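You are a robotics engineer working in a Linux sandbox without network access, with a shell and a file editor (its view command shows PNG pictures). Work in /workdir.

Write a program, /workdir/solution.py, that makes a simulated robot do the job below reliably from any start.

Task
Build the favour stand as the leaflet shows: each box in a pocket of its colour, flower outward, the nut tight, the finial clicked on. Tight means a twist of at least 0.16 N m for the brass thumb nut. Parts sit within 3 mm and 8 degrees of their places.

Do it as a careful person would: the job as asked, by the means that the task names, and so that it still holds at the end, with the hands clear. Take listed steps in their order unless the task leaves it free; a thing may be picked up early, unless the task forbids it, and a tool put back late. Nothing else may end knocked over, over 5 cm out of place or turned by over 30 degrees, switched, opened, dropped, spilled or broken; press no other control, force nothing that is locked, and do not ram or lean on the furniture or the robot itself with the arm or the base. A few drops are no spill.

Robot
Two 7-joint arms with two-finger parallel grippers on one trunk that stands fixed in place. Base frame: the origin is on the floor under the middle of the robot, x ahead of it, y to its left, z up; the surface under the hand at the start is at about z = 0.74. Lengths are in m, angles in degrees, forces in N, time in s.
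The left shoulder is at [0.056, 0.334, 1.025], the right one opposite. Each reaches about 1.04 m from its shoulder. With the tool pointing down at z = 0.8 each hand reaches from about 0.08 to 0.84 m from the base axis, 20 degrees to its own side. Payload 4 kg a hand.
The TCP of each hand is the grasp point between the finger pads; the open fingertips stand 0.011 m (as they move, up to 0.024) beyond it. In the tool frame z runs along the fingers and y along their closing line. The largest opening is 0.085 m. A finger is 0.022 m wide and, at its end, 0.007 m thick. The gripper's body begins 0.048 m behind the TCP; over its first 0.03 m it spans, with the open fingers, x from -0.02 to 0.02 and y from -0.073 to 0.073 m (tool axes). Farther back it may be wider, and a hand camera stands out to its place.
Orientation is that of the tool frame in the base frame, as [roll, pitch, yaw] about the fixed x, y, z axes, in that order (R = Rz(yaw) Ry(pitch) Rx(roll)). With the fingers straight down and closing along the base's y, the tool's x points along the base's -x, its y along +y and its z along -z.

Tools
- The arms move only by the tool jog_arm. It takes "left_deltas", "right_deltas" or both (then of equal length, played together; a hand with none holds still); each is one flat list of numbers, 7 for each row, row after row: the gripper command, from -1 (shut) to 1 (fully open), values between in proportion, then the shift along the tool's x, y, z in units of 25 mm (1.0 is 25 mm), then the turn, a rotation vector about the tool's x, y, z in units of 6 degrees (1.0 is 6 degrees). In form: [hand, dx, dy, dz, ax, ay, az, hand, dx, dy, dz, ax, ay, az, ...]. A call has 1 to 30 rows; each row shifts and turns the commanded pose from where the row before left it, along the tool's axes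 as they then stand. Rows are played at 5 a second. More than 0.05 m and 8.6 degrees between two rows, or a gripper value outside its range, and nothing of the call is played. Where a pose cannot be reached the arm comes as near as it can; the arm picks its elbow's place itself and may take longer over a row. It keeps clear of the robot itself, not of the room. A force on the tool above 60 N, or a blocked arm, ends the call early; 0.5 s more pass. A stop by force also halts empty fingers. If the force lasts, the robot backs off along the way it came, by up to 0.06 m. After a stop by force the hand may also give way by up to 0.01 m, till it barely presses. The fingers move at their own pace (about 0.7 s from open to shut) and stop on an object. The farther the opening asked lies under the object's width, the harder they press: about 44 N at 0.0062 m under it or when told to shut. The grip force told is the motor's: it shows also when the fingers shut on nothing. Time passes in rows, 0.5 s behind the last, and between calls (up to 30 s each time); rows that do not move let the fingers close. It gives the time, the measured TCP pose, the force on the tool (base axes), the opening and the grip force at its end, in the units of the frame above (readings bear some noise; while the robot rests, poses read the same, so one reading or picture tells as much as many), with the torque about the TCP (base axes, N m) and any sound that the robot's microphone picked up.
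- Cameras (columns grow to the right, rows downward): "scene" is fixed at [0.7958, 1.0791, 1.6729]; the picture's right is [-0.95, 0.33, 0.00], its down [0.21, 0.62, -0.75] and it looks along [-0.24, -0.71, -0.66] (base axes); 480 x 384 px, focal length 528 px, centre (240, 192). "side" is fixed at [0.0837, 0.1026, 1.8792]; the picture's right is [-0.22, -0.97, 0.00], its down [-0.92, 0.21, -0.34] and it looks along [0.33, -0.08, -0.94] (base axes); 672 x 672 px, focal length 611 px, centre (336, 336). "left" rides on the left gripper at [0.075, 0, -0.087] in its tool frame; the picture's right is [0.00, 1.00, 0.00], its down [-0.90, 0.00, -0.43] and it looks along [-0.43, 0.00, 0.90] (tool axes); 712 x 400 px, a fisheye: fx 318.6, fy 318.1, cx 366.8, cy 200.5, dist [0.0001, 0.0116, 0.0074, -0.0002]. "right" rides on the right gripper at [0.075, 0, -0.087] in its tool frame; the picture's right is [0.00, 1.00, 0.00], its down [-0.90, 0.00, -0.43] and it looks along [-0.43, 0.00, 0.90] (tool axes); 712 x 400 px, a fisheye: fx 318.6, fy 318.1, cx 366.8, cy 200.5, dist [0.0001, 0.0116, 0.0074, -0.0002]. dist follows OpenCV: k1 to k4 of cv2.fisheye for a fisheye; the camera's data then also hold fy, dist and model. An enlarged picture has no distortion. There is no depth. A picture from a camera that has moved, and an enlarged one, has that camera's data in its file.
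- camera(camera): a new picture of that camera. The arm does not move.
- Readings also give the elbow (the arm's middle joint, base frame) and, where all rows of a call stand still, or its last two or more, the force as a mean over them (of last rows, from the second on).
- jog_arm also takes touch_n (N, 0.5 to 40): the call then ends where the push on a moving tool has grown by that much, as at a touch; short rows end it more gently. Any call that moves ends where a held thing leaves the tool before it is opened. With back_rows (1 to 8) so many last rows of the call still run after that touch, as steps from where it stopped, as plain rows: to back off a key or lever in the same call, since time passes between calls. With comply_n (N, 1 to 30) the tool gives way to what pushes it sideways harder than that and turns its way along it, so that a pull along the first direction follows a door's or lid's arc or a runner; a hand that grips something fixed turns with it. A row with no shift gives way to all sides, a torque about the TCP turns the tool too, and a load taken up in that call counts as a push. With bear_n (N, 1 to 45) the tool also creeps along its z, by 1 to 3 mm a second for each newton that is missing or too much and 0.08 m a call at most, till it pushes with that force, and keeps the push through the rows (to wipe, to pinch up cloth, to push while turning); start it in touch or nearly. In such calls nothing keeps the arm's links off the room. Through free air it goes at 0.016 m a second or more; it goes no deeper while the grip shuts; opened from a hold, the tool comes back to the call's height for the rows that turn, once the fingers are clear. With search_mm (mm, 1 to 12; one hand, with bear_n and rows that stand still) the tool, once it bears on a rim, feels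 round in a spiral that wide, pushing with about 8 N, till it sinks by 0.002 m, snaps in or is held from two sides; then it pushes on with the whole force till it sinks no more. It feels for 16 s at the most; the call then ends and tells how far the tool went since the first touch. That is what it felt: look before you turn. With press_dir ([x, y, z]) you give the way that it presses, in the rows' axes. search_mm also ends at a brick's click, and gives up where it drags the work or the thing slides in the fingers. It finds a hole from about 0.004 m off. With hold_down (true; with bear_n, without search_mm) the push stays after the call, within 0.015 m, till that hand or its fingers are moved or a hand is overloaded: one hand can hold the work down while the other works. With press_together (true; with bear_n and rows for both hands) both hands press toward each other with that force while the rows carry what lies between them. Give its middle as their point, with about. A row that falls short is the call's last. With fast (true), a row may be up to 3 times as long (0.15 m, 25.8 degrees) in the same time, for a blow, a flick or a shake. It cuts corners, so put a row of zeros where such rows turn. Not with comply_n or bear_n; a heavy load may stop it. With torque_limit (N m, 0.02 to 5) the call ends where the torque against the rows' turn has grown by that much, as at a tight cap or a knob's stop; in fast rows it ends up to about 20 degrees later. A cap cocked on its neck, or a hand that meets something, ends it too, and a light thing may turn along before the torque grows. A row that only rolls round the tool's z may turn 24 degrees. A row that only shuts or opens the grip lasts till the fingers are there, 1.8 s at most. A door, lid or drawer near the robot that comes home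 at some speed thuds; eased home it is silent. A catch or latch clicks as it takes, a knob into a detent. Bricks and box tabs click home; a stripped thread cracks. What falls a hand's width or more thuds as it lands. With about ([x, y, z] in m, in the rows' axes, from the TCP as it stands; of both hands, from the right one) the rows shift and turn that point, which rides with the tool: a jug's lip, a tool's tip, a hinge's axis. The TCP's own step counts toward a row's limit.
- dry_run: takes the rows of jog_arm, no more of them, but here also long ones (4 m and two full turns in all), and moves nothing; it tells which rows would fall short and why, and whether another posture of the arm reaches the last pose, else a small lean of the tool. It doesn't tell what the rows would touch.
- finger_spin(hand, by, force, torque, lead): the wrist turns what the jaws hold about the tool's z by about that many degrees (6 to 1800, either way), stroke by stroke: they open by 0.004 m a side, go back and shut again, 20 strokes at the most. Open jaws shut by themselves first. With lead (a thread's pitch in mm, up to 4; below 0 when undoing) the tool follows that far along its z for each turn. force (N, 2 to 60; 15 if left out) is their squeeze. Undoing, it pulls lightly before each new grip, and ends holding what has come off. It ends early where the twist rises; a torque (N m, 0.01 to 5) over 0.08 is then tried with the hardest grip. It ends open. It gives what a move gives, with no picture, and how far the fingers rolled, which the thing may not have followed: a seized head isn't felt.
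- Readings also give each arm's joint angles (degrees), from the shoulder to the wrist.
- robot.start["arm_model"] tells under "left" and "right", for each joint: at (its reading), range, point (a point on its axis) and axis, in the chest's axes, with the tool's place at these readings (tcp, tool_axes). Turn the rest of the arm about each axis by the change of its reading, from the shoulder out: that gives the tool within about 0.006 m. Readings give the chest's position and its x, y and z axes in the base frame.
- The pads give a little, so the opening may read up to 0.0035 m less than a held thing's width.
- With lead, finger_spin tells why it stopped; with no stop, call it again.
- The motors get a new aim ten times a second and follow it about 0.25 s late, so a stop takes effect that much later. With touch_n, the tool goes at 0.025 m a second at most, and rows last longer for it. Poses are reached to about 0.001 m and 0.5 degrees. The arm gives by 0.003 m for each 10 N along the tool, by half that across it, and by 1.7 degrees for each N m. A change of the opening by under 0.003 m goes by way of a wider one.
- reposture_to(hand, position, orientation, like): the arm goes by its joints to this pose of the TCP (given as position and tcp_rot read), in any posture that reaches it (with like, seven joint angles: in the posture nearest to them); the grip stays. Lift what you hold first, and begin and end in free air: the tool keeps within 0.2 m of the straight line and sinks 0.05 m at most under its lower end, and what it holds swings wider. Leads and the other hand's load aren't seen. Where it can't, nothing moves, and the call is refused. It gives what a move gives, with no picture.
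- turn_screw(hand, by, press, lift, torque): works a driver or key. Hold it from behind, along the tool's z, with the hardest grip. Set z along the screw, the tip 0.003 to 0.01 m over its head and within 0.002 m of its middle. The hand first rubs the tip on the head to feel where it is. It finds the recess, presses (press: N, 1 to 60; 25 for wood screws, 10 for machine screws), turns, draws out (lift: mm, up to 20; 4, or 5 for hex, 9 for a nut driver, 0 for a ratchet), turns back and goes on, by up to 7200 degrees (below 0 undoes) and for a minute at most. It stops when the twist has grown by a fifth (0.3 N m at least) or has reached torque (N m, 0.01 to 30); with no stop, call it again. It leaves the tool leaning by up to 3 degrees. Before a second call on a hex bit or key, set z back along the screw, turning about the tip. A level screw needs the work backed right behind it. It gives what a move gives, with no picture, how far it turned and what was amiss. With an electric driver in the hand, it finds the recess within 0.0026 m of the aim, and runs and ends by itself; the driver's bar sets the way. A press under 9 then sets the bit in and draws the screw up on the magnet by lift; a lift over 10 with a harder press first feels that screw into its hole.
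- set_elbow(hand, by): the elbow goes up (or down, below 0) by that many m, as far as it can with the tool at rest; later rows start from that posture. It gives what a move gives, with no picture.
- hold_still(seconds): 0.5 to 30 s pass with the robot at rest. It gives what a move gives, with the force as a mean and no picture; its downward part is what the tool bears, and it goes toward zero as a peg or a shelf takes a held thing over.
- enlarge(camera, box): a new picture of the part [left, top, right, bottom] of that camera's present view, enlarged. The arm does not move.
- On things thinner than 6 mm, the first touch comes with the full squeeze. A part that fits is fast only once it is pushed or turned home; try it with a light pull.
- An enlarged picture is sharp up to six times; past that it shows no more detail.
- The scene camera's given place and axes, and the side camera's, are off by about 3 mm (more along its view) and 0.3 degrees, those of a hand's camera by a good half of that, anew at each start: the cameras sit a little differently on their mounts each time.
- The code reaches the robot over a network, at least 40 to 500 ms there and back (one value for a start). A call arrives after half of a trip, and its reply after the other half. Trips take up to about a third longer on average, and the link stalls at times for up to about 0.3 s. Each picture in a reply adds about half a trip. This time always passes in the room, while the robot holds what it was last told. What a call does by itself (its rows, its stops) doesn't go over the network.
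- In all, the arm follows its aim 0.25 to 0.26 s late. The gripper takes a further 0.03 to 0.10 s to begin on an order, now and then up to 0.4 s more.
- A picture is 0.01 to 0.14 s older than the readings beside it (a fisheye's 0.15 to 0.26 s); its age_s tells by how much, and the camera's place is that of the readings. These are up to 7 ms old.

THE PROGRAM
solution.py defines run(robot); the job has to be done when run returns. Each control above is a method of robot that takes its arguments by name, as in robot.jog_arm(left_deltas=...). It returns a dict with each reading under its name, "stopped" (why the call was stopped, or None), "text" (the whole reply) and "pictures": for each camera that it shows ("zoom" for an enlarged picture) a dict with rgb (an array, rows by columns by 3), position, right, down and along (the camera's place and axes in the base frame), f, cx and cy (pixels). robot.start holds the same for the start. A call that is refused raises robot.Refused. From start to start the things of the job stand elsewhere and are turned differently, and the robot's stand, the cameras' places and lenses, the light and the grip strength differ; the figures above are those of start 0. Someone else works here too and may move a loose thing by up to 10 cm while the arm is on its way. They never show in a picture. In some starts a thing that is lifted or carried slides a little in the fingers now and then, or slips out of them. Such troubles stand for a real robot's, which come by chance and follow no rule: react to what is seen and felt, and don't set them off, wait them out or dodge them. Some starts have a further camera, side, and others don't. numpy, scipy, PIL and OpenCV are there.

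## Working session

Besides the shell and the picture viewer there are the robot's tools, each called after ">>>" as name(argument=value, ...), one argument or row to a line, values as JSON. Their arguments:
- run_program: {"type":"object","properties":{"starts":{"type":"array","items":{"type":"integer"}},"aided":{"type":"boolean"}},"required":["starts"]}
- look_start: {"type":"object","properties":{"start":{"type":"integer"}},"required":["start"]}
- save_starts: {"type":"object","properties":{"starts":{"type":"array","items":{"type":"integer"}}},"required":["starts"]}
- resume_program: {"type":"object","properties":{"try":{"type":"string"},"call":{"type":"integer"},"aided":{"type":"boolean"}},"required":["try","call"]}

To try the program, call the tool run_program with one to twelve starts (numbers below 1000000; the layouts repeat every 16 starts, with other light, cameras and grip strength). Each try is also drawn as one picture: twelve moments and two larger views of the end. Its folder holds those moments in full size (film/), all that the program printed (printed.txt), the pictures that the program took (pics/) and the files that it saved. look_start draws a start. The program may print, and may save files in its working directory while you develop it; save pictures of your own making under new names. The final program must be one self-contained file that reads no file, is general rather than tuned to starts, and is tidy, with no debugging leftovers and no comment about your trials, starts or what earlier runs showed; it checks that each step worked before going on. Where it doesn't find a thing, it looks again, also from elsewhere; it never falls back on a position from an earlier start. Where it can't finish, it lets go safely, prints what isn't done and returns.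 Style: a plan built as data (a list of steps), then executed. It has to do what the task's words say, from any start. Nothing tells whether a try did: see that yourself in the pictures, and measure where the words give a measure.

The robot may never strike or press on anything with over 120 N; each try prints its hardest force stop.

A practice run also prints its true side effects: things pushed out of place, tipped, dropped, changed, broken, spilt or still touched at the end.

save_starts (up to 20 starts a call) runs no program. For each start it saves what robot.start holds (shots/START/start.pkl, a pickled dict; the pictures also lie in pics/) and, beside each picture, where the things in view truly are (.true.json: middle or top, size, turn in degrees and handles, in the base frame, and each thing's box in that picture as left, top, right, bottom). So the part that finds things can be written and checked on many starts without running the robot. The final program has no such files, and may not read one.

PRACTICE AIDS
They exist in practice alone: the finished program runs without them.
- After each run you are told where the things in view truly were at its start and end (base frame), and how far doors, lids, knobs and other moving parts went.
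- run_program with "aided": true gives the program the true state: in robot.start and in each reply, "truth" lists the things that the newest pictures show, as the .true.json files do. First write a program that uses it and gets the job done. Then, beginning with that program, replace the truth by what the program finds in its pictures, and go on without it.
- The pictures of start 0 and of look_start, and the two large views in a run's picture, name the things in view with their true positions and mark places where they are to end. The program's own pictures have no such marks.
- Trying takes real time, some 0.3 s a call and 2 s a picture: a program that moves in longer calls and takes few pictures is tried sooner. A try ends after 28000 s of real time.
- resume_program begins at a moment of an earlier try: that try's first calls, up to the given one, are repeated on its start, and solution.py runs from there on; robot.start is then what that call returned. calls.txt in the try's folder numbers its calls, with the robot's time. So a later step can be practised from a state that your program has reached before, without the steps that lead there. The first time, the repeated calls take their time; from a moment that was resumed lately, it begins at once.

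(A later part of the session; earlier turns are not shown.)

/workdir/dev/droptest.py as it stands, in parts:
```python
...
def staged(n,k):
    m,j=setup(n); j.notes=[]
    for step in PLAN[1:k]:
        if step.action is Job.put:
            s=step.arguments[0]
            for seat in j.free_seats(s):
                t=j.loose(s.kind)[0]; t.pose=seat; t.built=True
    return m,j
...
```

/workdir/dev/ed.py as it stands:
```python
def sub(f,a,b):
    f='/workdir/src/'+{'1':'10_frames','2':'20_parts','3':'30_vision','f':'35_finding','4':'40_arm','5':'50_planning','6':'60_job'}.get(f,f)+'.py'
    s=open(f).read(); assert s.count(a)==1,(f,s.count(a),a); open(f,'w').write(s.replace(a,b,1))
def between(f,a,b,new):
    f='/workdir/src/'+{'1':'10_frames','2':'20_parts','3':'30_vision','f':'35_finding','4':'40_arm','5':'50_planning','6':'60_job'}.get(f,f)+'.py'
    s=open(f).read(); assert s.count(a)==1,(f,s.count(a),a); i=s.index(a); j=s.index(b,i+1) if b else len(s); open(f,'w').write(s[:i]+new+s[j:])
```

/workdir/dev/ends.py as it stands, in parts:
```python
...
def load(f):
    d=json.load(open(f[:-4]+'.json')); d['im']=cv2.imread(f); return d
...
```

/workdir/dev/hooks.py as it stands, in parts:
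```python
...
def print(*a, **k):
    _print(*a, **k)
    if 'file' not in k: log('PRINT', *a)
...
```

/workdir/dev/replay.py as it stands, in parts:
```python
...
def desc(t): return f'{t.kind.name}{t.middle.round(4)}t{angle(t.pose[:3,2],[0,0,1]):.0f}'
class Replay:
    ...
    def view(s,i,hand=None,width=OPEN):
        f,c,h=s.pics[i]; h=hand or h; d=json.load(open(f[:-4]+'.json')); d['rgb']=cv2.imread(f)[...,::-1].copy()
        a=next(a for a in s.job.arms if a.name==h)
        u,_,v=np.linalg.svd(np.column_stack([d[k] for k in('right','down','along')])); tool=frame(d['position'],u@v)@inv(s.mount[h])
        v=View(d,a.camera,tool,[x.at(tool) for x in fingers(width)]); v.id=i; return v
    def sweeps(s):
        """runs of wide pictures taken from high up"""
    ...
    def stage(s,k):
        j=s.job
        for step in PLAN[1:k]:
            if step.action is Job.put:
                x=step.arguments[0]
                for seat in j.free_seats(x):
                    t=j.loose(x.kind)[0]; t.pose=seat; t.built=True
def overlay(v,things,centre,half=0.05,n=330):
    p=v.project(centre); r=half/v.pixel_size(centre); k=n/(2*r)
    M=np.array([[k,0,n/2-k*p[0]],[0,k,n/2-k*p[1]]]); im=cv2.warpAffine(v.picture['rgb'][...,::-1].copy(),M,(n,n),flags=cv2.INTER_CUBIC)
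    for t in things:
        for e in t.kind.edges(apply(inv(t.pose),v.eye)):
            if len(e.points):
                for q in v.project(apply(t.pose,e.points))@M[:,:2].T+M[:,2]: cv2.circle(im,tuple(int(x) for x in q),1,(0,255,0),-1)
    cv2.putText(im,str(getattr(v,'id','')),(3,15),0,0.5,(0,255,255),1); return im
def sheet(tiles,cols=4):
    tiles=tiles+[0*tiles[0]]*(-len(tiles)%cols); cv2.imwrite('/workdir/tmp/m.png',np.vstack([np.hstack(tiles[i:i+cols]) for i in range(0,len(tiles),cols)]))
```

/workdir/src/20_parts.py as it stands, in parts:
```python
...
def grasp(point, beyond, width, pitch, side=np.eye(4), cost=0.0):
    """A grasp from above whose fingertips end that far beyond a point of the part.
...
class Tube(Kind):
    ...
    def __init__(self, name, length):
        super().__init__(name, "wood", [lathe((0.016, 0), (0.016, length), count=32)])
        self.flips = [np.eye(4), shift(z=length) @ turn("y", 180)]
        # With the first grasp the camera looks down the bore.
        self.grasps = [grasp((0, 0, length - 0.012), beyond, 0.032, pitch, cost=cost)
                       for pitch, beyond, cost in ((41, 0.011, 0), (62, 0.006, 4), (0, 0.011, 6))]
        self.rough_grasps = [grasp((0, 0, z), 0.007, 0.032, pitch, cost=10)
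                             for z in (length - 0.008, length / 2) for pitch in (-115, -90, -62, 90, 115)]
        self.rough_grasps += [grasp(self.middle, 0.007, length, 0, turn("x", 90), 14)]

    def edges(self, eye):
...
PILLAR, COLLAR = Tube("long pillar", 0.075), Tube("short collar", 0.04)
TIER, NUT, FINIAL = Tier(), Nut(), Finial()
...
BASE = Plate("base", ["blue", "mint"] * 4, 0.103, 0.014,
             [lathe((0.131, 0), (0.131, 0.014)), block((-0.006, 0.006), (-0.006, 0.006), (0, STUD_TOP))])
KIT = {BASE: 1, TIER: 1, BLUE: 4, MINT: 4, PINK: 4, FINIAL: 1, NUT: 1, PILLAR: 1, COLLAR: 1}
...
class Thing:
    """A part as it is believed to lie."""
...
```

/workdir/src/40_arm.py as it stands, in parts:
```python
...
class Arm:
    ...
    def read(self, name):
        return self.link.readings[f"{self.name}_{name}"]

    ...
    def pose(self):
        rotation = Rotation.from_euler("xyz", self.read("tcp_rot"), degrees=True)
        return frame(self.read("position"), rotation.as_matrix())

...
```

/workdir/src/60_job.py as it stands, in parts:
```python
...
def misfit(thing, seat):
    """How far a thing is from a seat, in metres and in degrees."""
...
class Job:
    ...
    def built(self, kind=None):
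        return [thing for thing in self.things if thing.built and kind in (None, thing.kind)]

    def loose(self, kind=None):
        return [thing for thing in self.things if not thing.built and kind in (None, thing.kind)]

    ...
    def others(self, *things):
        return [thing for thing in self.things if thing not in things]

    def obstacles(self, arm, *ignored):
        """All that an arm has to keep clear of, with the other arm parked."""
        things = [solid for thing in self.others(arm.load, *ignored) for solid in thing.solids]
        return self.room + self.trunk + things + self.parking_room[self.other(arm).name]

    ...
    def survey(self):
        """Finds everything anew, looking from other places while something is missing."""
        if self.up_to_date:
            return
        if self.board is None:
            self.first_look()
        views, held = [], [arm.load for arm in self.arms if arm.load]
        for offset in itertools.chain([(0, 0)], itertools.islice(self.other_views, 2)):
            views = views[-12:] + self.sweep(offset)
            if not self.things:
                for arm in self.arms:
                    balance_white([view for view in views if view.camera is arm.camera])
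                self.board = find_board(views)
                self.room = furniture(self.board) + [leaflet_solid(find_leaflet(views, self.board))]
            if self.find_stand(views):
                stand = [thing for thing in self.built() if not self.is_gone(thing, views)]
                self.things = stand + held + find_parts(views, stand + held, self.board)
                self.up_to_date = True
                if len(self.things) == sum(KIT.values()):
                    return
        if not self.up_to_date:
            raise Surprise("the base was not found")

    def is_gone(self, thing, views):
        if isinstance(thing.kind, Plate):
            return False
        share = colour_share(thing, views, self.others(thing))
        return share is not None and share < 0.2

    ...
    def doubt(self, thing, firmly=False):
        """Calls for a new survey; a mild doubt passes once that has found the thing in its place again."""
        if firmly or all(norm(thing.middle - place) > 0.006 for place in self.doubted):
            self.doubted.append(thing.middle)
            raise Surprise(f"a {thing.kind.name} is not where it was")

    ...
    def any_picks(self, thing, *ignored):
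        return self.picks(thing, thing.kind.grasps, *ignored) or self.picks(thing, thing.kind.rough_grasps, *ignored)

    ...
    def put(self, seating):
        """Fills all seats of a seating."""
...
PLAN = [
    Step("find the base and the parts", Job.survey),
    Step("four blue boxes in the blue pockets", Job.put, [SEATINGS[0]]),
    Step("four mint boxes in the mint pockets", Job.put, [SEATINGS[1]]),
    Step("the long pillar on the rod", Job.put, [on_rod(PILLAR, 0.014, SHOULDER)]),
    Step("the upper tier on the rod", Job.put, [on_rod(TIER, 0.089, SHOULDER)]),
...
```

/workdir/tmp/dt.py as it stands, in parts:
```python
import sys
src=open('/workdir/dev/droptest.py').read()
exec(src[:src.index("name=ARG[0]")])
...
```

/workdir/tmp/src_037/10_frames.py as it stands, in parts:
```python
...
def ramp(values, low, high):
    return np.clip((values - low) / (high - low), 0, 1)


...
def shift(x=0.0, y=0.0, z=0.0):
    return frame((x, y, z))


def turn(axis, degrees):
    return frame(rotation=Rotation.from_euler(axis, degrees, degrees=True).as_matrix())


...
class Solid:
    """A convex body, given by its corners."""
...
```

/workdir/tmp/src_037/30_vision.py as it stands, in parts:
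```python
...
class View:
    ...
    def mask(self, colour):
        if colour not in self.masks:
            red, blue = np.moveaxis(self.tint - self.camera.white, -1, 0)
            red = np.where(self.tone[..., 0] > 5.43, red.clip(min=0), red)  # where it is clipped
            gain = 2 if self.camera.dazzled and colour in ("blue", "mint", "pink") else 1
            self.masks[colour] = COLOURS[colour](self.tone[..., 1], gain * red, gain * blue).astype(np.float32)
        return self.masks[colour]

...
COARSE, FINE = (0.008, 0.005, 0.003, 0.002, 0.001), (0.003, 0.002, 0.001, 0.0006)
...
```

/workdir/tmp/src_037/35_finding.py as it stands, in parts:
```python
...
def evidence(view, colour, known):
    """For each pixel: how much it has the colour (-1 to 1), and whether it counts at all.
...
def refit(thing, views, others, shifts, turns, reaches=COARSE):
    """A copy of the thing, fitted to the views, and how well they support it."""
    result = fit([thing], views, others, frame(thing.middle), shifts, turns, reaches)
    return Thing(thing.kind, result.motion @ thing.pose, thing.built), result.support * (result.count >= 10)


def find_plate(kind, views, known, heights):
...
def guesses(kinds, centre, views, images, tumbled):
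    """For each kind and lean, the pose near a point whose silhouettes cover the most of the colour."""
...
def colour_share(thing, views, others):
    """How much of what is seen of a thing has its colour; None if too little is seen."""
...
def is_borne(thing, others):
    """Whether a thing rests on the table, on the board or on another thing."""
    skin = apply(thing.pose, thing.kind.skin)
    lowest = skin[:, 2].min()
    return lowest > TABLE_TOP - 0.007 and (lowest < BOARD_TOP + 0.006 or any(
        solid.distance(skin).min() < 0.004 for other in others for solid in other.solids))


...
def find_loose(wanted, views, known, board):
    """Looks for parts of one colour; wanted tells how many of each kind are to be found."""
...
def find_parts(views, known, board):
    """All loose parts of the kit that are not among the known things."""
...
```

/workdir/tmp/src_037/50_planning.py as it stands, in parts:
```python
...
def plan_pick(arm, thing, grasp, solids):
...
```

```bash
cd /workdir; cat > tmp/a2.py <<'E'
import glob,os,json,cv2,numpy as np
tiles=[]
for run,hand in (('030_start43','right'),('028_start1005','left'),('028_start1042','left'),('044_start4007','right')):
    fs=sorted(glob.glob(f'/workdir/runs/{run}/pics/*.png'),key=lambda f:int(os.path.basename(f).split('_')[0]))
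    pairs=[]
    for a,b in zip(fs,fs[1:]):
        if a.endswith(f'_{hand}.png') and b.endswith('zoom.png'):
            A,B=json.load(open(a[:-4]+'.json')),json.load(open(b[:-4]+'.json'))
            if np.allclose(A['position'],B['position'],atol=1e-3): pairs.append((a,b,B['f']))
    out=[]
    for a,b,f in pairs:
        x,y=cv2.imread(a),cv2.imread(b); out.append((int(f),round((x.min(2)>248).mean(),2),round((y.min(2)>248).mean(),2),int(x.mean()),int(y.mean())))
    print(run,[tuple(float(k) for k in o) for o in out][:14])
    if pairs:
        a,b,f=min(pairs,key=lambda p:p[2]); tiles.append(np.hstack([cv2.resize(cv2.imread(a),(534,300)),cv2.resize(cv2.imread(b),(534,300))]))
cv2.imwrite('/workdir/tmp/m.png',np.vstack(tiles))
E
dev/py tmp/a2.py
```

```text
030_start43 [(772.0, 0.57, 0.45, 202.0, 178.0), (787.0, 0.68, 0.41, 215.0, 183.0), (781.0, 0.64, 0.3, 208.0, 173.0), (757.0, 0.67, 0.32, 212.0, 173.0)]
028_start1005 [(834.0, 0.26, 0.05, 179.0, 146.0), (831.0, 0.17, 0.12, 177.0, 146.0), (836.0, 0.16, 0.1, 184.0, 138.0), (832.0, 0.18, 0.08, 169.0, 138.0), (838.0, 0.22, 0.08, 172.0, 147.0), (834.0, 0.34, 0.11, 184.0, 143.0), (830.0, 0.1, 0.11, 169.0, 126.0), (831.0, 0.17, 0.16, 186.0, 151.0), (1626.0, 0.0, 0.0, 148.0, 138.0), (1199.0, 0.03, 0.0, 146.0, 121.0), (831.0, 0.11, 0.03, 171.0, 121.0), (836.0, 0.2, 0.16, 183.0, 160.0)]
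028_start1042 [(779.0, 0.07, 0.04, 168.0, 150.0), (769.0, 0.16, 0.02, 177.0, 139.0), (778.0, 0.11, 0.03, 165.0, 125.0), (781.0, 0.12, 0.05, 163.0, 158.0), (790.0, 0.09, 0.16, 171.0, 139.0), (779.0, 0.0, 0.01, 151.0, 136.0), (779.0, 0.0, 0.01, 154.0, 128.0), (786.0, 0.0, 0.0, 153.0, 130.0), (1220.0, 0.0, 0.0, 138.0, 127.0), (874.0, 0.0, 0.0, 136.0, 117.0), (417.0, 0.05, 0.0, 157.0, 116.0), (1571.0, 0.0, 0.0, 138.0, 146.0), (1137.0, 0.0, 0.03, 138.0, 135.0)]
044_start4007 [(767.0, 0.34, 0.14, 187.0, 151.0), (1203.0, 0.17, 0.01, 160.0, 185.0), (857.0, 0.24, 0.04, 169.0, 160.0), (417.0, 0.28, 0.22, 169.0, 162.0)]
```

View /workdir/tmp/m.png

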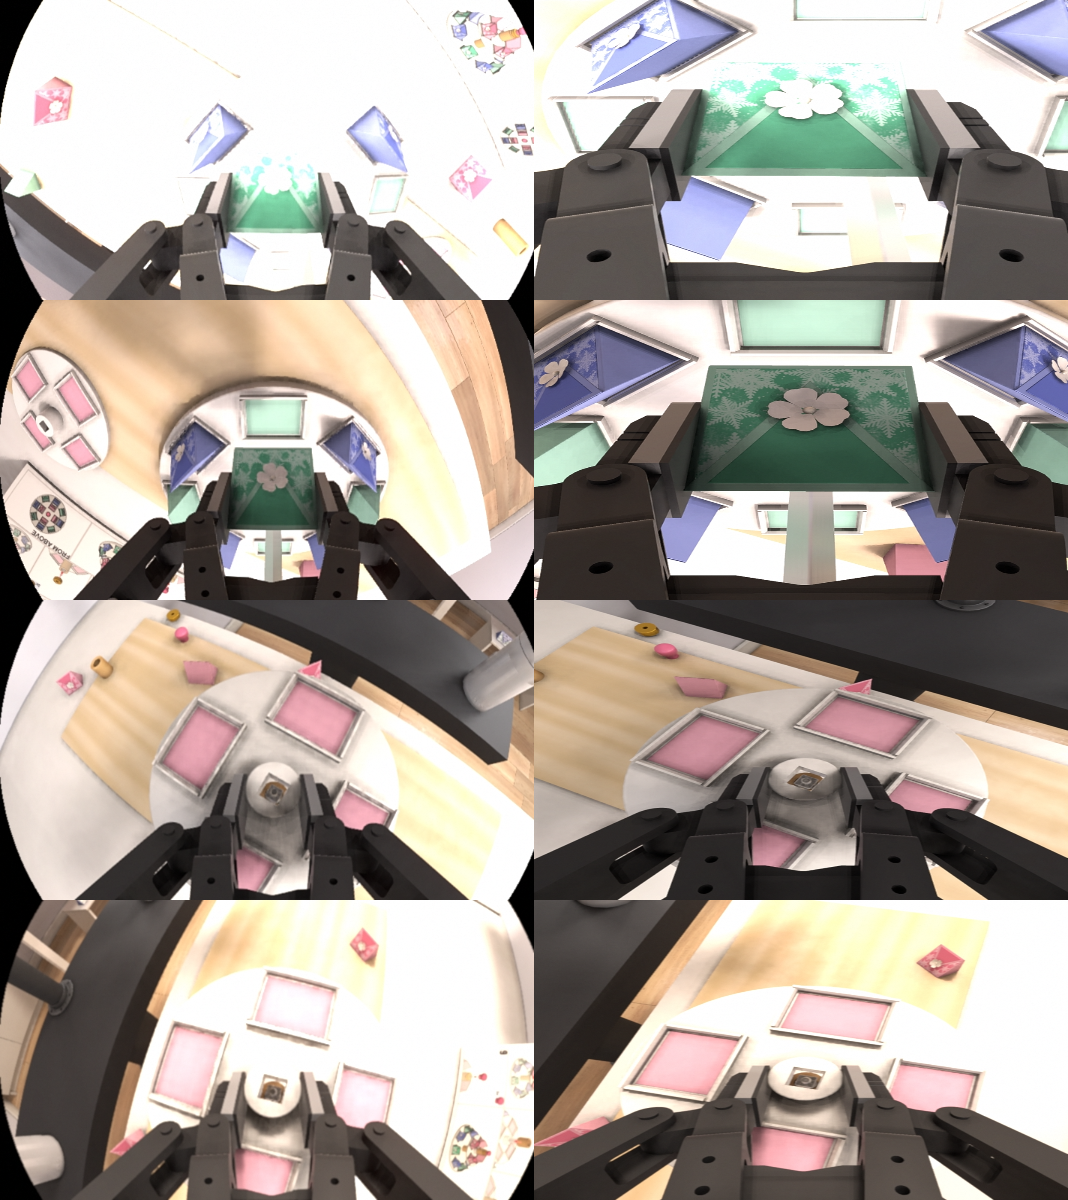

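```bash
cd /workdir; cp -r src tmp/src_044; cat > tmp/e1.py <<'E'
from ed import *
sub('3','''            red = np.where(self.tone[..., 0] > 5.43, red.clip(min=0), red)  # where it is clipped
''','''            # Where red is clipped, pink shows only by the green that lags behind red and blue.
            lost = 4 * self.tint[..., 0] * ramp(blue, 0.02, 0.07) * ramp(self.tone[..., 0], 5.53, 5.56)
            red = np.where(self.tone[..., 0] > 5.43, np.maximum(red, lost.clip(min=0)), red)
''')
sub('6','''                stand = [thing for thing in self.built() if not self.is_gone(thing, views)]
                self.things = stand + held + find_parts(views, stand + held, self.board)
''','''                self.things = self.built() + held + find_parts(views, self.built() + held, self.board)
                if gone := [thing for thing in self.built() if self.is_gone(thing, views)]:
                    self.things = self.others(*gone) + find_parts(views, self.others(*gone), self.board)
''')
sub('6','''        if isinstance(thing.kind, Plate):
            return False
        share''','''        if isinstance(thing.kind, Plate) or thing.built and isinstance(thing.kind, Tube):  # the rod keeps it
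            return False
        share''')
sub('6','f"a {thing.kind.name} is not where it was"','f"the {thing.kind.name} is not where it was"')
E
PYTHONPATH=dev dev/py tmp/e1.py; cat > tmp/a1.py <<'E'
exec(open('/workdir/dev/replay.py').read())
R=Replay('044_start4007'); j=R.job
print(len(j.things))
R.stage(4)
tier=j.loose(TIER)[0]; base=j.built(BASE)[0]
seat=base.pose@shift(z=0.089)
v=R.view(250,width=0.041)
seen,ag=refit(Thing(TIER,seat,True),[v],j.others(tier),(0.0007,0.0007,0.001),(1,1,4),COARSE[1:]); print(desc(seen),ag,misfit(seen,seat))
S=R.sweeps()[1]
V=[R.view(i) for i in S[:12]]
known=j.built()
t=find_plate(TIER,V,known,(0.745, 0.77, 0.8, 0.835, 0.87, 0.9)); print(t and desc(t))
print(refit(Thing(TIER,seat,True),V,j.others(tier),(0.0007,0.0007,0.001),(1,1,4),COARSE[1:])[1])
for u in V[:6]: print(u.id, u.clipped.mean().round(2), refit(Thing(TIER,seat,True),[u],j.others(tier),(0.0007,0.0007,0.001),(1,1,4),COARSE[1:])[1])
cv2.imwrite('/workdir/tmp/m.png',np.vstack([np.hstack([u.picture['rgb'][...,::-1],np.dstack([(255*u.mask('pink')).astype(np.uint8)]*3)]) for u in (v,V[4])]))
E
dev/py tmp/a1.py
```

```text
18
upper tier[ 0.465  -0.0595  0.8506]t0 0.9968801810095187 (np.float64(0.0006755618707350396), np.float64(0.3263952198238783))
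upper tier[ 0.4651 -0.059   0.85  ]t0
0.9500460634994939
256 0.12 1.0
258 0.22 1.0
260 0.18 0.0
263 0.28 1.0
265 0.15 1.0
267 0.28 0.8766637745795319
```

View /workdir/tmp/m.png

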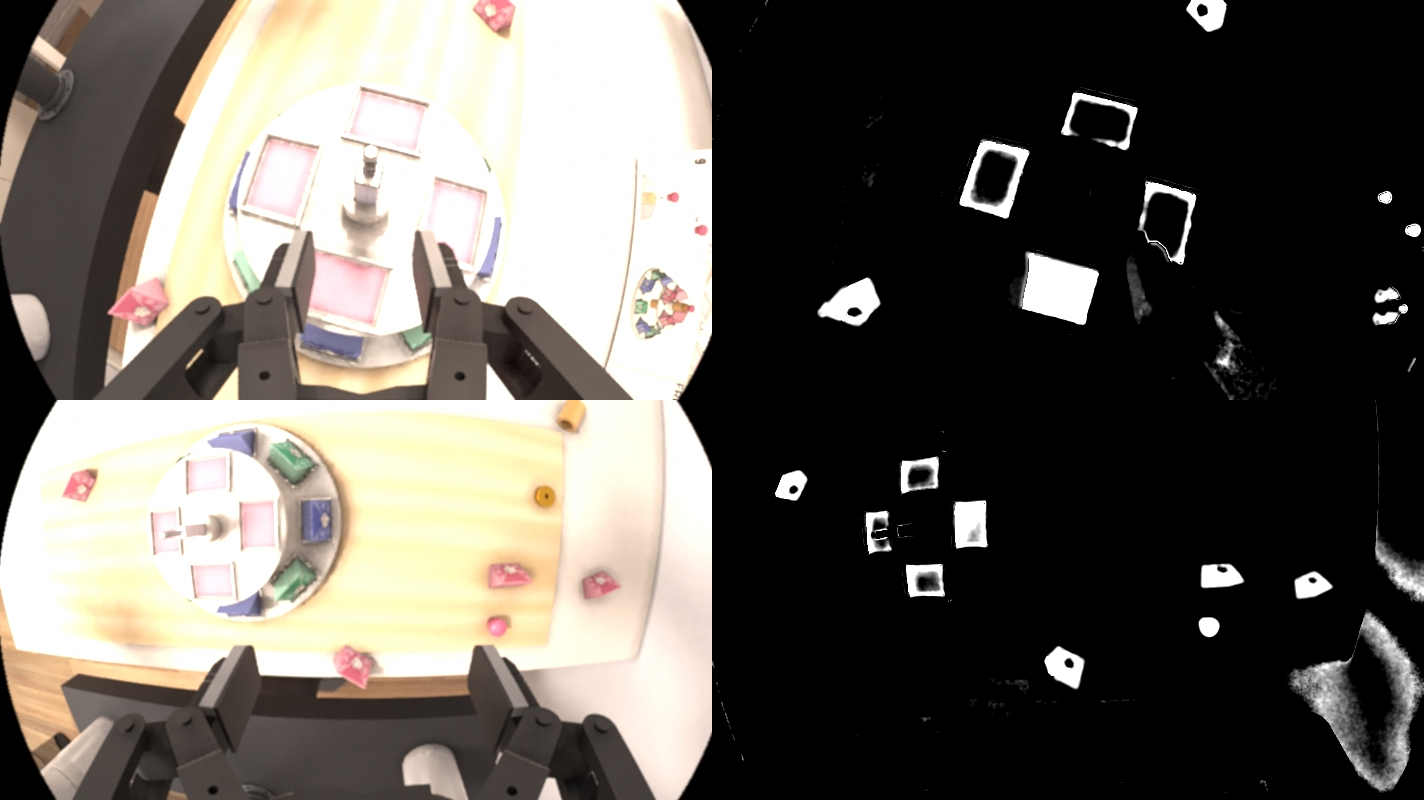

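```bash
cd /workdir; cat > tmp/a2.py <<'E'
import cv2,numpy as np
im=cv2.imread('/workdir/runs/044_start4007/pics/265_right.png')[...,::-1]
for x,y in ((610,280),(650,240),(690,300),(660,380),(690,160)): print(im[y-2:y+3,x-2:x+3].mean((0,1)).round())
im=cv2.imread('/workdir/runs/044_start4007/pics/250_right.png')[...,::-1]
for y in range(130,222,4): print(y,im[y,285-(y-130)//6])
E
dev/py tmp/a2.py; cat > tmp/a1.py <<'E'
exec(open('/workdir/dev/replay.py').read())
R=Replay('044_start4005'); j=R.job
R.stage(3)
S=R.sweeps()[1]; V=[R.view(i) for i in S[:12]]
p=j.loose(PILLAR)[0]; j.things.remove(p)
print(j.board, [desc(t) for t in j.things])
p,=find_loose({PILLAR:1},V,j.things,j.board); print(desc(p),p.pose)
print(j.room[-1].corners)
j.things.append(p)
pickle.dump((j.board,[(t.kind.name,t.pose,t.built) for t in j.things],j.room[-1].corners),open('/workdir/tmp/s4005.pkl','wb'))
for arm in j.arms:
    for g in PILLAR.grasps+PILLAR.rough_grasps:
        a=plan_pick(arm,p,g,[]); b=plan_pick(arm,p,g,j.room[:-1]); c=plan_pick(arm,p,g,j.obstacles(arm,p)); d=plan_pick(arm,p,g,j.obstacles(arm,p)[:7]+j.obstacles(arm,p)[8:])
        print(arm.name,g.cost,g.width,g.pose[:3,3].round(3),g.pose[:3,2].round(2),[x and round(x.cost,1) for x in (a,b,d,c)])
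sheet([overlay(v,[p],p.middle,0.12) for v in V])
E
dev/py tmp/a1.py
```

```text
[254. 233. 223.]
[255. 248. 238.]
[255. 239. 229.]
[253. 233. 223.]
[255. 244. 234.]
130 [255 255 254]
134 [254 254 254]
138 [234 211 199]
142 [255 212 202]
146 [255 224 228]
150 [255 245 248]
154 [255 252 255]
158 [254 254 253]
162 [255 255 255]
166 [255 254 255]
170 [255 254 255]
174 [254 253 254]
178 [255 255 255]
182 [255 254 254]
186 [255 253 255]
190 [254 251 254]
194 [254 251 255]
198 [255 250 255]
202 [255 248 254]
206 [254 234 238]
210 [251 227 228]
214 [254 254 253]
218 [245 232 220]
[0.544 0.036 0.   ] ['base[0.6494 0.0433 0.8382]t0', 'upper tier[ 0.6095 -0.2296  0.7616]t0', 'nut[ 0.4675 -0.4949  0.7471]t0', 'blue box[0.749  0.0694 0.7849]t0', 'blue box[0.6232 0.1429 0.7848]t0', 'blue box[0.5498 0.0171 0.7848]t0', 'blue box[ 0.6756 -0.0563  0.7849]t0', 'mint box[0.7014 0.1322 0.7849]t0', 'mint box[0.5605 0.0952 0.7848]t0', 'mint box[ 0.5975 -0.0457  0.7848]t0', 'mint box[ 0.7384 -0.0087  0.7849]t0', 'pink box[ 0.3612 -0.2285  0.765 ]t16', 'pink box[ 0.4967 -0.3608  0.7707]t0', 'pink box[ 0.4354 -0.1448  0.7705]t0', 'pink box[ 0.3911 -0.0097  0.7707]t0', 'finial[ 0.3852 -0.0643  0.7631]t0', 'short collar[ 0.6146 -0.3757  0.7678]t0']
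long pillar[ 0.8546 -0.1071  0.756 ]t90 [[ 0.     -0.9638 -0.2666  0.8646]
 [ 0.     -0.2666  0.9638 -0.1432]
 [-1.     -0.      0.      0.756 ]
 [ 0.      0.      0.      1.    ]]
[[ 0.8135 -0.1007  0.74  ]
 [ 0.8626  0.3668  0.74  ]
 [ 1.0223 -0.1226  0.74  ]
 [ 1.0715  0.3448  0.74  ]
 [ 0.9625 -0.1163  1.01  ]
 [ 1.0116  0.3511  1.01  ]
 [ 1.0223 -0.1226  1.01  ]
 [ 1.0715  0.3448  1.01  ]]Traceback (most recent call last):
  File "/workdir/tmp/a1.py", line 13, in <module>
    a=plan_pick(arm,p,g,[]); b=plan_pick(arm,p,g,j.room[:-1]); c=plan_pick(arm,p,g,j.obstacles(arm,p)); d=plan_pick(arm,p,g,j.obstacles(arm,p)[:7]+j.obstacles(arm,p)[8:])
  File "<string>", line 1360, in plan_pick
  File "<string>", line 1287, in reach
  File "<string>", line 1273, in crowding
    return umr_minimum(a, axis, None, out, keepdims, initial, where)
ValueError: zero-size array to reduction operation minimum which has no identity
```

View /workdir/tmp/m.png

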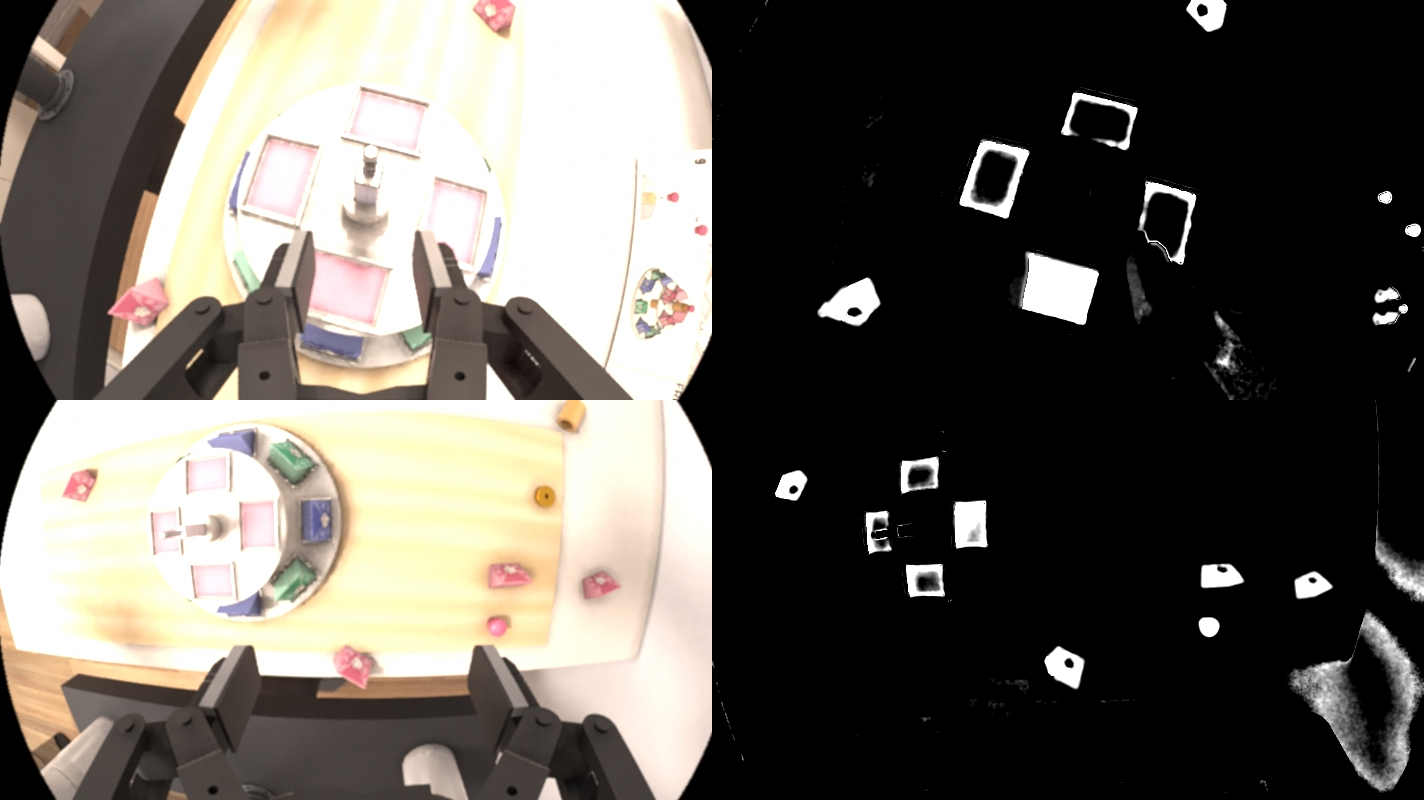

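```bash
cd /workdir; sed -i 's/ramp(blue, 0.02, 0.07) \* ramp(self.tone/ramp(blue, 0.05, 0.085) * ramp(self.tone/' src/30_vision.py; sed -i 's/a=plan_pick(arm,p,g,\[\])/a=plan_pick(arm,p,g,j.room[:1])/' tmp/a1.py; dev/py tmp/a1.py | tail -32
```

```text
[0.544 0.036 0.   ] ['base[0.6494 0.0433 0.8382]t0', 'upper tier[ 0.6095 -0.2296  0.7616]t0', 'nut[ 0.4675 -0.4949  0.7471]t0', 'blue box[0.749  0.0694 0.7849]t0', 'blue box[0.6232 0.1429 0.7848]t0', 'blue box[0.5498 0.0171 0.7848]t0', 'blue box[ 0.6756 -0.0563  0.7849]t0', 'mint box[0.7014 0.1322 0.7849]t0', 'mint box[0.5605 0.0952 0.7848]t0', 'mint box[ 0.5975 -0.0457  0.7848]t0', 'mint box[ 0.7384 -0.0087  0.7849]t0', 'pink box[ 0.3612 -0.2285  0.765 ]t16', 'pink box[ 0.4967 -0.3608  0.7707]t0', 'pink box[ 0.4354 -0.1448  0.7705]t0', 'pink box[ 0.3911 -0.0097  0.7707]t0', 'finial[ 0.3852 -0.0643  0.7631]t0', 'short collar[ 0.6146 -0.3757  0.7678]t0']
long pillar[ 0.8546 -0.1071  0.756 ]t90 [[ 0.     -0.9638 -0.2665  0.8646]
 [ 0.     -0.2665  0.9638 -0.1432]
 [-1.     -0.      0.      0.756 ]
 [ 0.      0.      0.      1.    ]]
[[ 0.8135 -0.1007  0.74  ]
 [ 0.8626  0.3668  0.74  ]
 [ 1.0223 -0.1226  0.74  ]
 [ 1.0715  0.3448  0.74  ]
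 [ 0.9625 -0.1163  1.01  ]
 [ 1.0116  0.3511  1.01  ]
 [ 1.0223 -0.1226  1.01  ]
 [ 1.0715  0.3448  1.01  ]]Traceback (most recent call last):
  File "/workdir/tmp/a1.py", line 13, in <module>
    a=plan_pick(arm,p,g,j.room[:1]); b=plan_pick(arm,p,g,j.room[:-1]); c=plan_pick(arm,p,g,j.obstacles(arm,p)); d=plan_pick(arm,p,g,j.obstacles(arm,p)[:7]+j.obstacles(arm,p)[8:])
                                                                                           ~~~~~~~~~~~^^^^^^^
  File "<string>", line 1487, in obstacles
KeyError: 'right'
```

View /workdir/tmp/m.png

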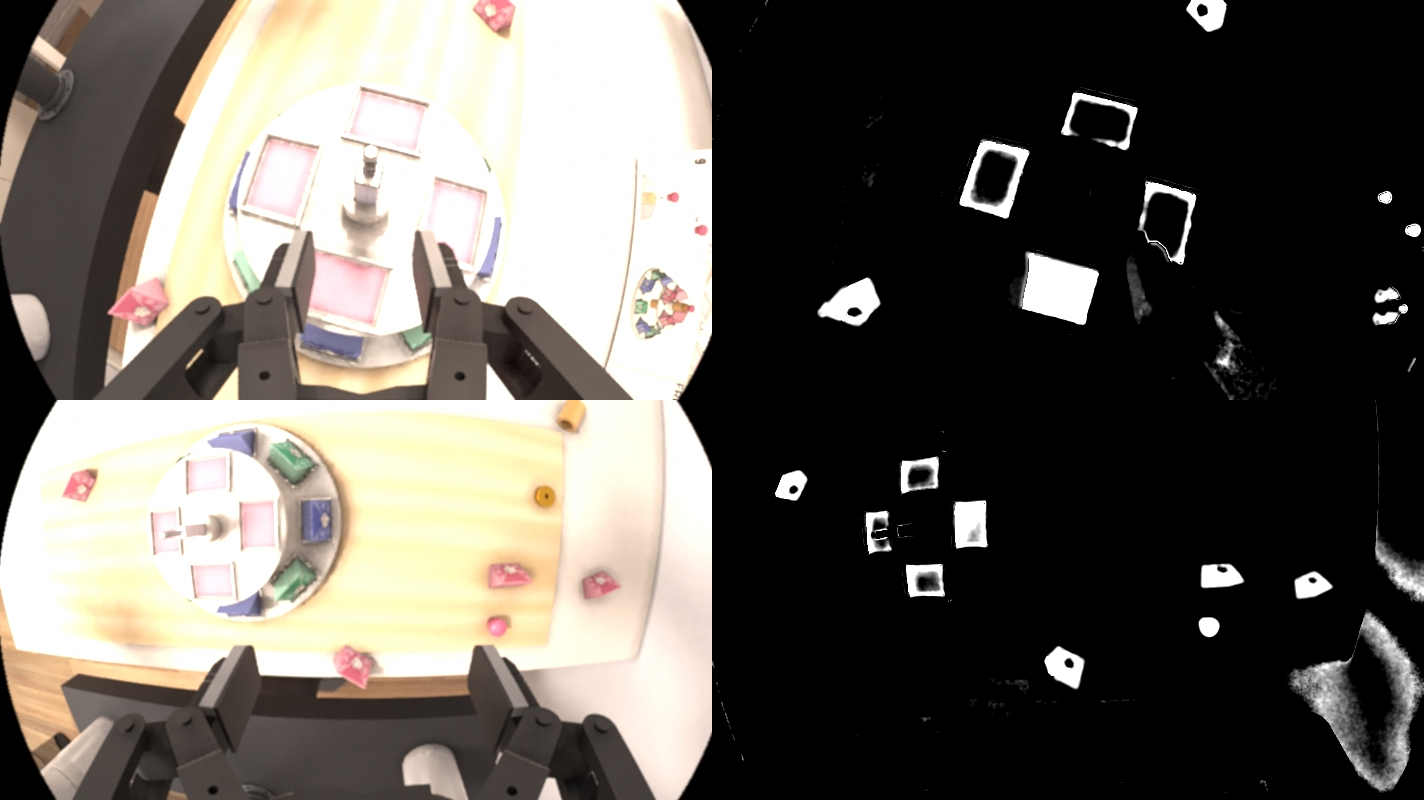

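```bash
cd /workdir; sed -i "s/^j.things.append(p)/j.things.append(p); j.parking_room={'left':[],'right':[]}/" tmp/a1.py; rm tmp/m.png; dev/py tmp/a1.py | tail -28; grep -n "def \|^class " dev/droptest.py dev/plantest.py; cat dev/droptest.py
```

```text
left 0 0.032 [0.008 0.    0.072] [-0.66  0.   -0.75] [None, None, None, None]
left 4 0.032 [0.015 0.    0.071] [-0.88  0.   -0.47] [None, None, None, None]
left 6 0.032 [0.    0.    0.075] [ 0.  0. -1.] [None, None, None, None]
left 10 0.032 [-0.015  0.     0.06 ] [0.91 0.   0.42] [None, None, None, None]
left 10 0.032 [-0.016  0.     0.067] [ 1.  0. -0.] [None, None, None, None]
left 10 0.032 [-0.014  0.     0.075] [ 0.88  0.   -0.47] [None, None, None, None]
left 10 0.032 [0.016 0.    0.067] [-1.  0. -0.] [None, None, None, None]
left 10 0.032 [0.015 0.    0.06 ] [-0.91  0.    0.42] [None, None, None, None]
left 10 0.032 [-0.015  0.     0.031] [0.91 0.   0.42] [None, None, None, None]
left 10 0.032 [-0.016  0.     0.038] [ 1.  0. -0.] [None, None, None, None]
left 10 0.032 [-0.014  0.     0.045] [ 0.88  0.   -0.47] [None, None, None, None]
left 10 0.032 [0.016 0.    0.038] [-1.  0. -0.] [None, None, None, None]
left 10 0.032 [0.015 0.    0.031] [-0.91  0.    0.42] [None, None, None, None]
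left 14 0.075 [ 0.    -0.007  0.038] [ 0.  1. -0.] [None, None, None, None]
right 0 0.032 [0.008 0.    0.072] [-0.66  0.   -0.75] [None, None, None, None]
right 4 0.032 [0.015 0.    0.071] [-0.88  0.   -0.47] [None, None, None, None]
right 6 0.032 [0.    0.    0.075] [ 0.  0. -1.] [None, None, None, None]
right 10 0.032 [-0.015  0.     0.06 ] [0.91 0.   0.42] [None, None, None, None]
right 10 0.032 [-0.016  0.     0.067] [ 1.  0. -0.] [None, None, None, None]
right 10 0.032 [-0.014  0.     0.075] [ 0.88  0.   -0.47] [None, None, None, None]
right 10 0.032 [0.016 0.    0.067] [-1.  0. -0.] [None, None, None, None]
right 10 0.032 [0.015 0.    0.06 ] [-0.91  0.    0.42] [None, None, None, None]
right 10 0.032 [-0.015  0.     0.031] [0.91 0.   0.42] [None, None, None, None]
right 10 0.032 [-0.016  0.     0.038] [ 1.  0. -0.] [None, None, None, None]
right 10 0.032 [-0.014  0.     0.045] [ 0.88  0.   -0.47] [None, None, None, None]
right 10 0.032 [0.016 0.    0.038] [-1.  0. -0.] [None, None, None, None]
right 10 0.032 [0.015 0.    0.031] [-0.91  0.    0.42] [None, None, None, None]
right 14 0.075 [ 0.    -0.007  0.038] [ 0.  1. -0.] [np.float64(16.7), np.float64(16.7), np.float64(17.1), None]
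dev/droptest.py:5:def settle(t,a,*r): return t,a
dev/droptest.py:7:def staged(n,k):
dev/droptest.py:15:def top_at(j,pts):
dev/droptest.py:20:def land(j,t,rng):
dev/droptest.py:28:        def at(xy):
dev/plantest.py:4:def fit(things,*a,**k): return Fit(np.eye(4),1.0,100)
dev/plantest.py:5:def face_flower(*a): return True
dev/plantest.py:6:def settle(t,a,*r): return t,a
dev/plantest.py:7:def colour_share(*a): return 1
dev/plantest.py:9:def setup(n):
dev/plantest.py:17:def pu(s,pick):
dev/plantest.py:19:def grip(a,opening):
dev/plantest.py:24:def ch(s,seating):
dev/plantest.py:31:def jog(s,**k):
dev/plantest.py:36:def sd(s,arm,goal=None):
"""droptest.py KIND first last: random landings of a dropped part, planned through with the mock"""
import sys; ARG=sys.argv[1:]; sys.argv=sys.argv[:1]+[a for a in ARG if a=='-v']
__name__='x'
exec(open('/workdir/dev/plantest.py').read())
def settle(t,a,*r): return t,a
STEP_OF={'blue':1,'mint':2,'pillar':3,'tier':4,'collar':5,'nut':6,'pink':8,'finial':9}
def staged(n,k):
    m,j=setup(n); j.notes=[]
    for step in PLAN[1:k]:
        if step.action is Job.put:
            s=step.arguments[0]
            for seat in j.free_seats(s):
                t=j.loose(s.kind)[0]; t.pose=seat; t.built=True
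    return m,j
def top_at(j,pts):
    base=j.built(BASE)[0].pose[:3,3]
    on=norm(pts[:,:2]-base[:2],axis=1)<0.131
    board=np.all(abs(pts[:,:2]-j.board[:2])<BOARD_HALF,axis=1)
    return np.where(on,0.762,np.where(board,BOARD_TOP,TABLE_TOP))
def land(j,t,rng):
    kind=t.kind; base=j.built(BASE)[0].pose[:3,3]; others=[s for o in j.others(t) for s in (o.solids if o.kind is not BASE else o.solids[1:])]
    rests={'box':[np.eye(4)]*3+[turn('y',110),turn('y',-110),turn('x',90)],'pillar':[turn('y',90)],'collar':[turn('y',90)]*2+[np.eye(4)],'nut':[np.eye(4),NUT.rests[1]],'finial':FINIAL.rests,'tier':[np.eye(4)]}[kind.name.split()[-1]]
    src=t.middle
    for _ in range(500):
        R=turn('z',rng.uniform(0,360))@rests[rng.integers(len(rests))]
        xy=src[:2]+rng.uniform(0,0.9)*(base[:2]-src[:2])+rng.normal(0,0.06,2)
        if not(-0.19<xy[0]-j.board[0]<0.33 and abs(xy[1]-j.board[1])<0.6): continue
        def at(xy):
            P=frame([*xy,0])@R@frame(-kind.middle); sk=apply(P,kind.skin); tops=top_at(j,sk)
            P=shift(z=(tops-sk[:,2]).max())@P; sk=apply(P,kind.skin)
            ok=top_at(j,apply(P,kind.middle)[None])[0]==tops.max()
            return P,min(min(s.distance(sk).min() for s in others+j.room[2:]),0.05),ok
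        P,g,ok=at(xy)
        if g<0.0005 or not ok: continue
        if rng.random()<0.6:
            d=unit(np.append(rng.normal(size=2),0))[:2]
            for _ in range(60):
                P2,g2,ok2=at(xy+0.002*d)
                if g2<0.0005 or not ok2: break
                xy=xy+0.002*d; P,g=P2,g2
        t.pose=P; return g,round(angle(P[:3,2],[0,0,1]))
name=ARG[0]; bad=0
for seed in (range(int(ARG[1]),int(ARG[2])) if ',' not in ARG[1] else map(int,filter(None,ARG[1].split(',')))):
    rng=np.random.default_rng(seed); n=seed%16; k=STEP_OF[name]; m,j=staged(n,k); s=PLAN[k].arguments[0]
    for seat in j.free_seats(s)[1:]:
        t=j.loose(s.kind)[rng.integers(len(j.loose(s.kind)))]; t.pose=seat; t.built=True
    t=j.loose(s.kind)[0]; g,tilt=land(j,t,rng); t0=time.process_time(); mid=t.middle
    near=min(j.others(t),key=lambda o:min(x.distance(apply(t.pose,t.kind.skin)).min() for x in (o.solids if o.kind is not BASE else o.solids[1:])))
    for tr in range(4):
        try: j.put(s); res=''; break
        except Surprise as e:
            res='FAIL '+str(e)[:30]; j.notes.append('!')
            if 'free way' not in res: break
    bad+=bool(res)
    if res or len(j.notes)>2 or VERB: print(seed,name,(mid-[*j.board[:2],0]).round(3),'r',round(norm((mid-j.built(BASE)[0].middle)[:2]),3),'tilt',tilt,'gap',round(g*1e3),near.kind.name,int(near.built),' '.join(j.notes),res,f'{time.process_time()-t0:.0f}s',flush=True)
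print(name,'bad',bad)
```

View /workdir/tmp/m.png

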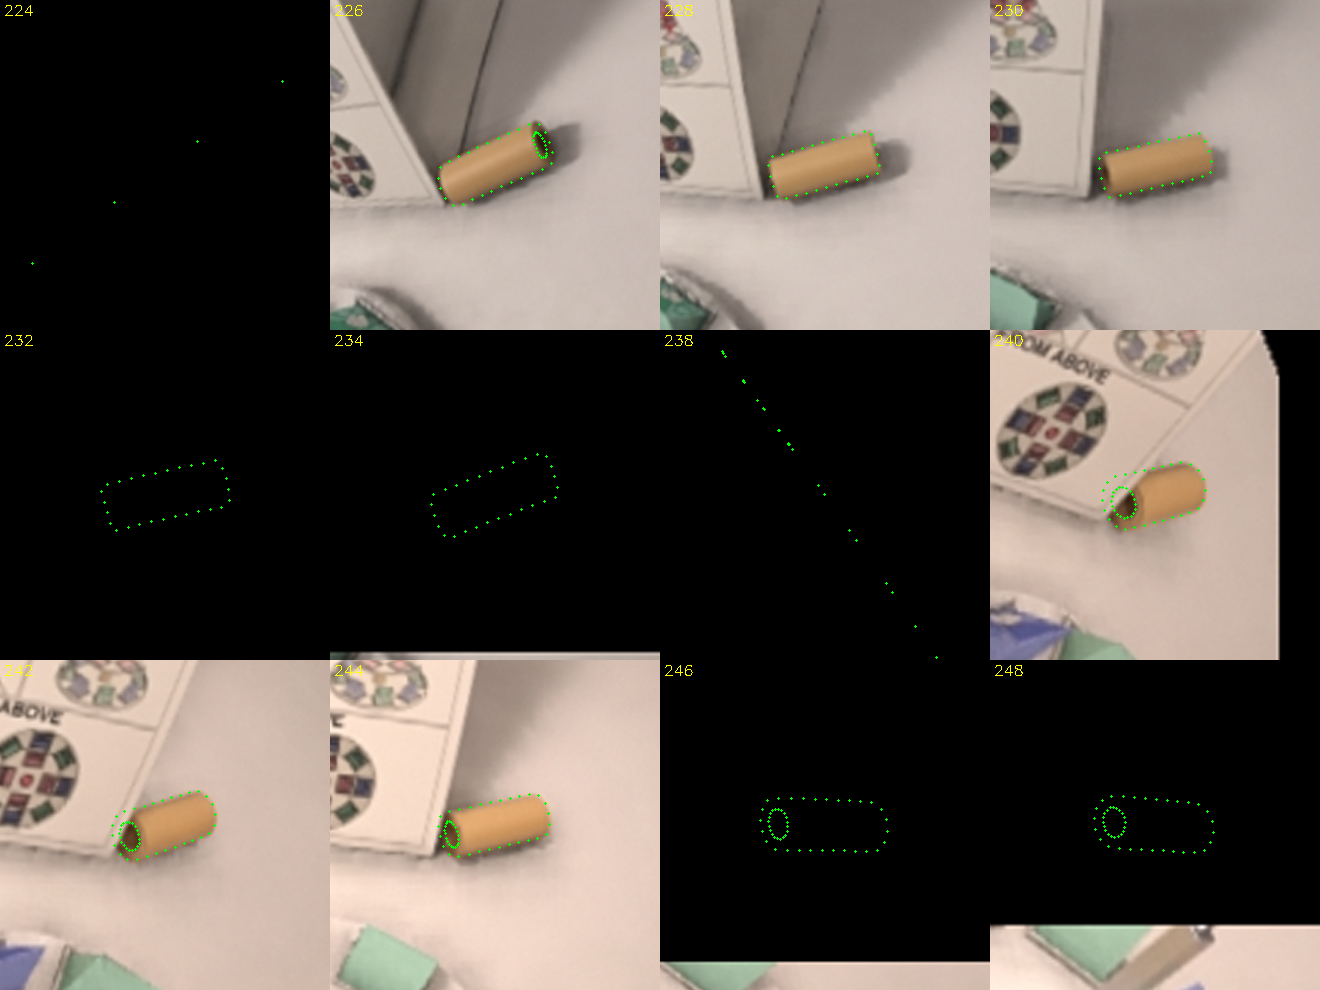

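```bash
cd /workdir; cat > tmp/e1.py <<'E'
from ed import *
sub('2','''        self.rough_grasps = [grasp((0, 0, z), 0.007, 0.032, pitch, cost=10)
                             for z in (length - 0.008, length / 2) for pitch in (-115, -90, -62, 90, 115)]
        self.rough_grasps += [grasp(self.middle, 0.007, length, 0, turn("x", 90), 14)]
''','''        # For a tube that lies, across it or end to end; with a shallow grasp the hand can lean farther.
        self.rough_grasps = [grasp((0, 0, z), beyond, 0.032, pitch, turn("z", roll), cost)
                             for z in (length - 0.008, length / 2) for pitch in (-115, -90, -62, 90, 115)
                             for beyond, roll, cost in ((0.007, 0, 10), (0.003, 3, 20), (0.003, -3, 20))]
        self.rough_grasps += [grasp(self.middle, beyond, length, 0, turn("x", 90), cost)
                              for beyond, cost in ((0.007, 14), (-0.001, 18))]
''')
E
PYTHONPATH=dev dev/py tmp/e1.py; cat > tmp/a3.py <<'E'
import sys
sys.argv=sys.argv[:1]+['pillar','0','0']
exec(open('/workdir/dev/droptest.py').read())
board,things,corners=pickle.load(open('/workdir/tmp/s4005.pkl','rb'))
m,j=staged(5,3); K={k.name:k for k in KIT}
print(j.board,board)
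j.things=[Thing(K[n],p,b) for n,p,b in things]; j.room[-1]=Solid(corners)
p=j.loose(PILLAR)[0]; t0=time.process_time()
for k in j.any_picks(p): print(k.arm.name,k.cost,k.grasp.cost,k.opening,(p.pose@k.symmetry@k.grasp.pose)[:3,2].round(2))
print(time.process_time()-t0)
try: j.put(PLAN[3].arguments[0])
except Surprise as e: print(e)
print(j.notes,time.process_time()-t0)
E
dev/py tmp/a3.py; cat > tmp/a1.py <<'E'
exec(open('/workdir/dev/replay.py').read())
R=Replay('044_start4002'); j=R.job
R.stage(6)
S=R.sweeps(); print([(s[0],s[-1],len(s)) for s in S])
V=[R.view(i) for i in S[1][:12]]
nut=j.loose(NUT)[0]; j.things.remove(nut)
c=np.array([0.244,-0.40,0.755]); images=[evidence(v,'brass',j.things) for v in V]
out=[]
for tumbled in (False,True):
    for g in guesses([NUT],c,V,images,tumbled)[:4]:
        t,s=refit(g,V,j.things,[0.006]*3,[15]*3); print(desc(g),desc(t),round(s,2),is_borne(t,j.things),colour_share(t,V,j.things)); out.append((s,t))
t=max(out,key=itemgetter(0))[1] if out else None
sheet([overlay(v,[],c,0.06) for v in V[:12]])
pickle.dump((j.board,[(t.kind.name,t.pose,t.built) for t in j.things],j.room[-1].corners),open('/workdir/tmp/s4002.pkl','wb'))
E
rm tmp/m.png; dev/py tmp/a1.py
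```

```text
pillar bad 0
[0.544 0.036 0.   ] [0.544 0.036 0.   ]
right 37.80873709996801 20 0.048 [ 0.38  0.1  -0.92]
right 38.11100410625041 20 0.048 [ 0.38  0.1  -0.92]
1.8986666099999998
['pilR7:38>RELAY', 'pilL1:7'] 5.307902151
[(3, 37, 14), (285, 665, 180)]
```

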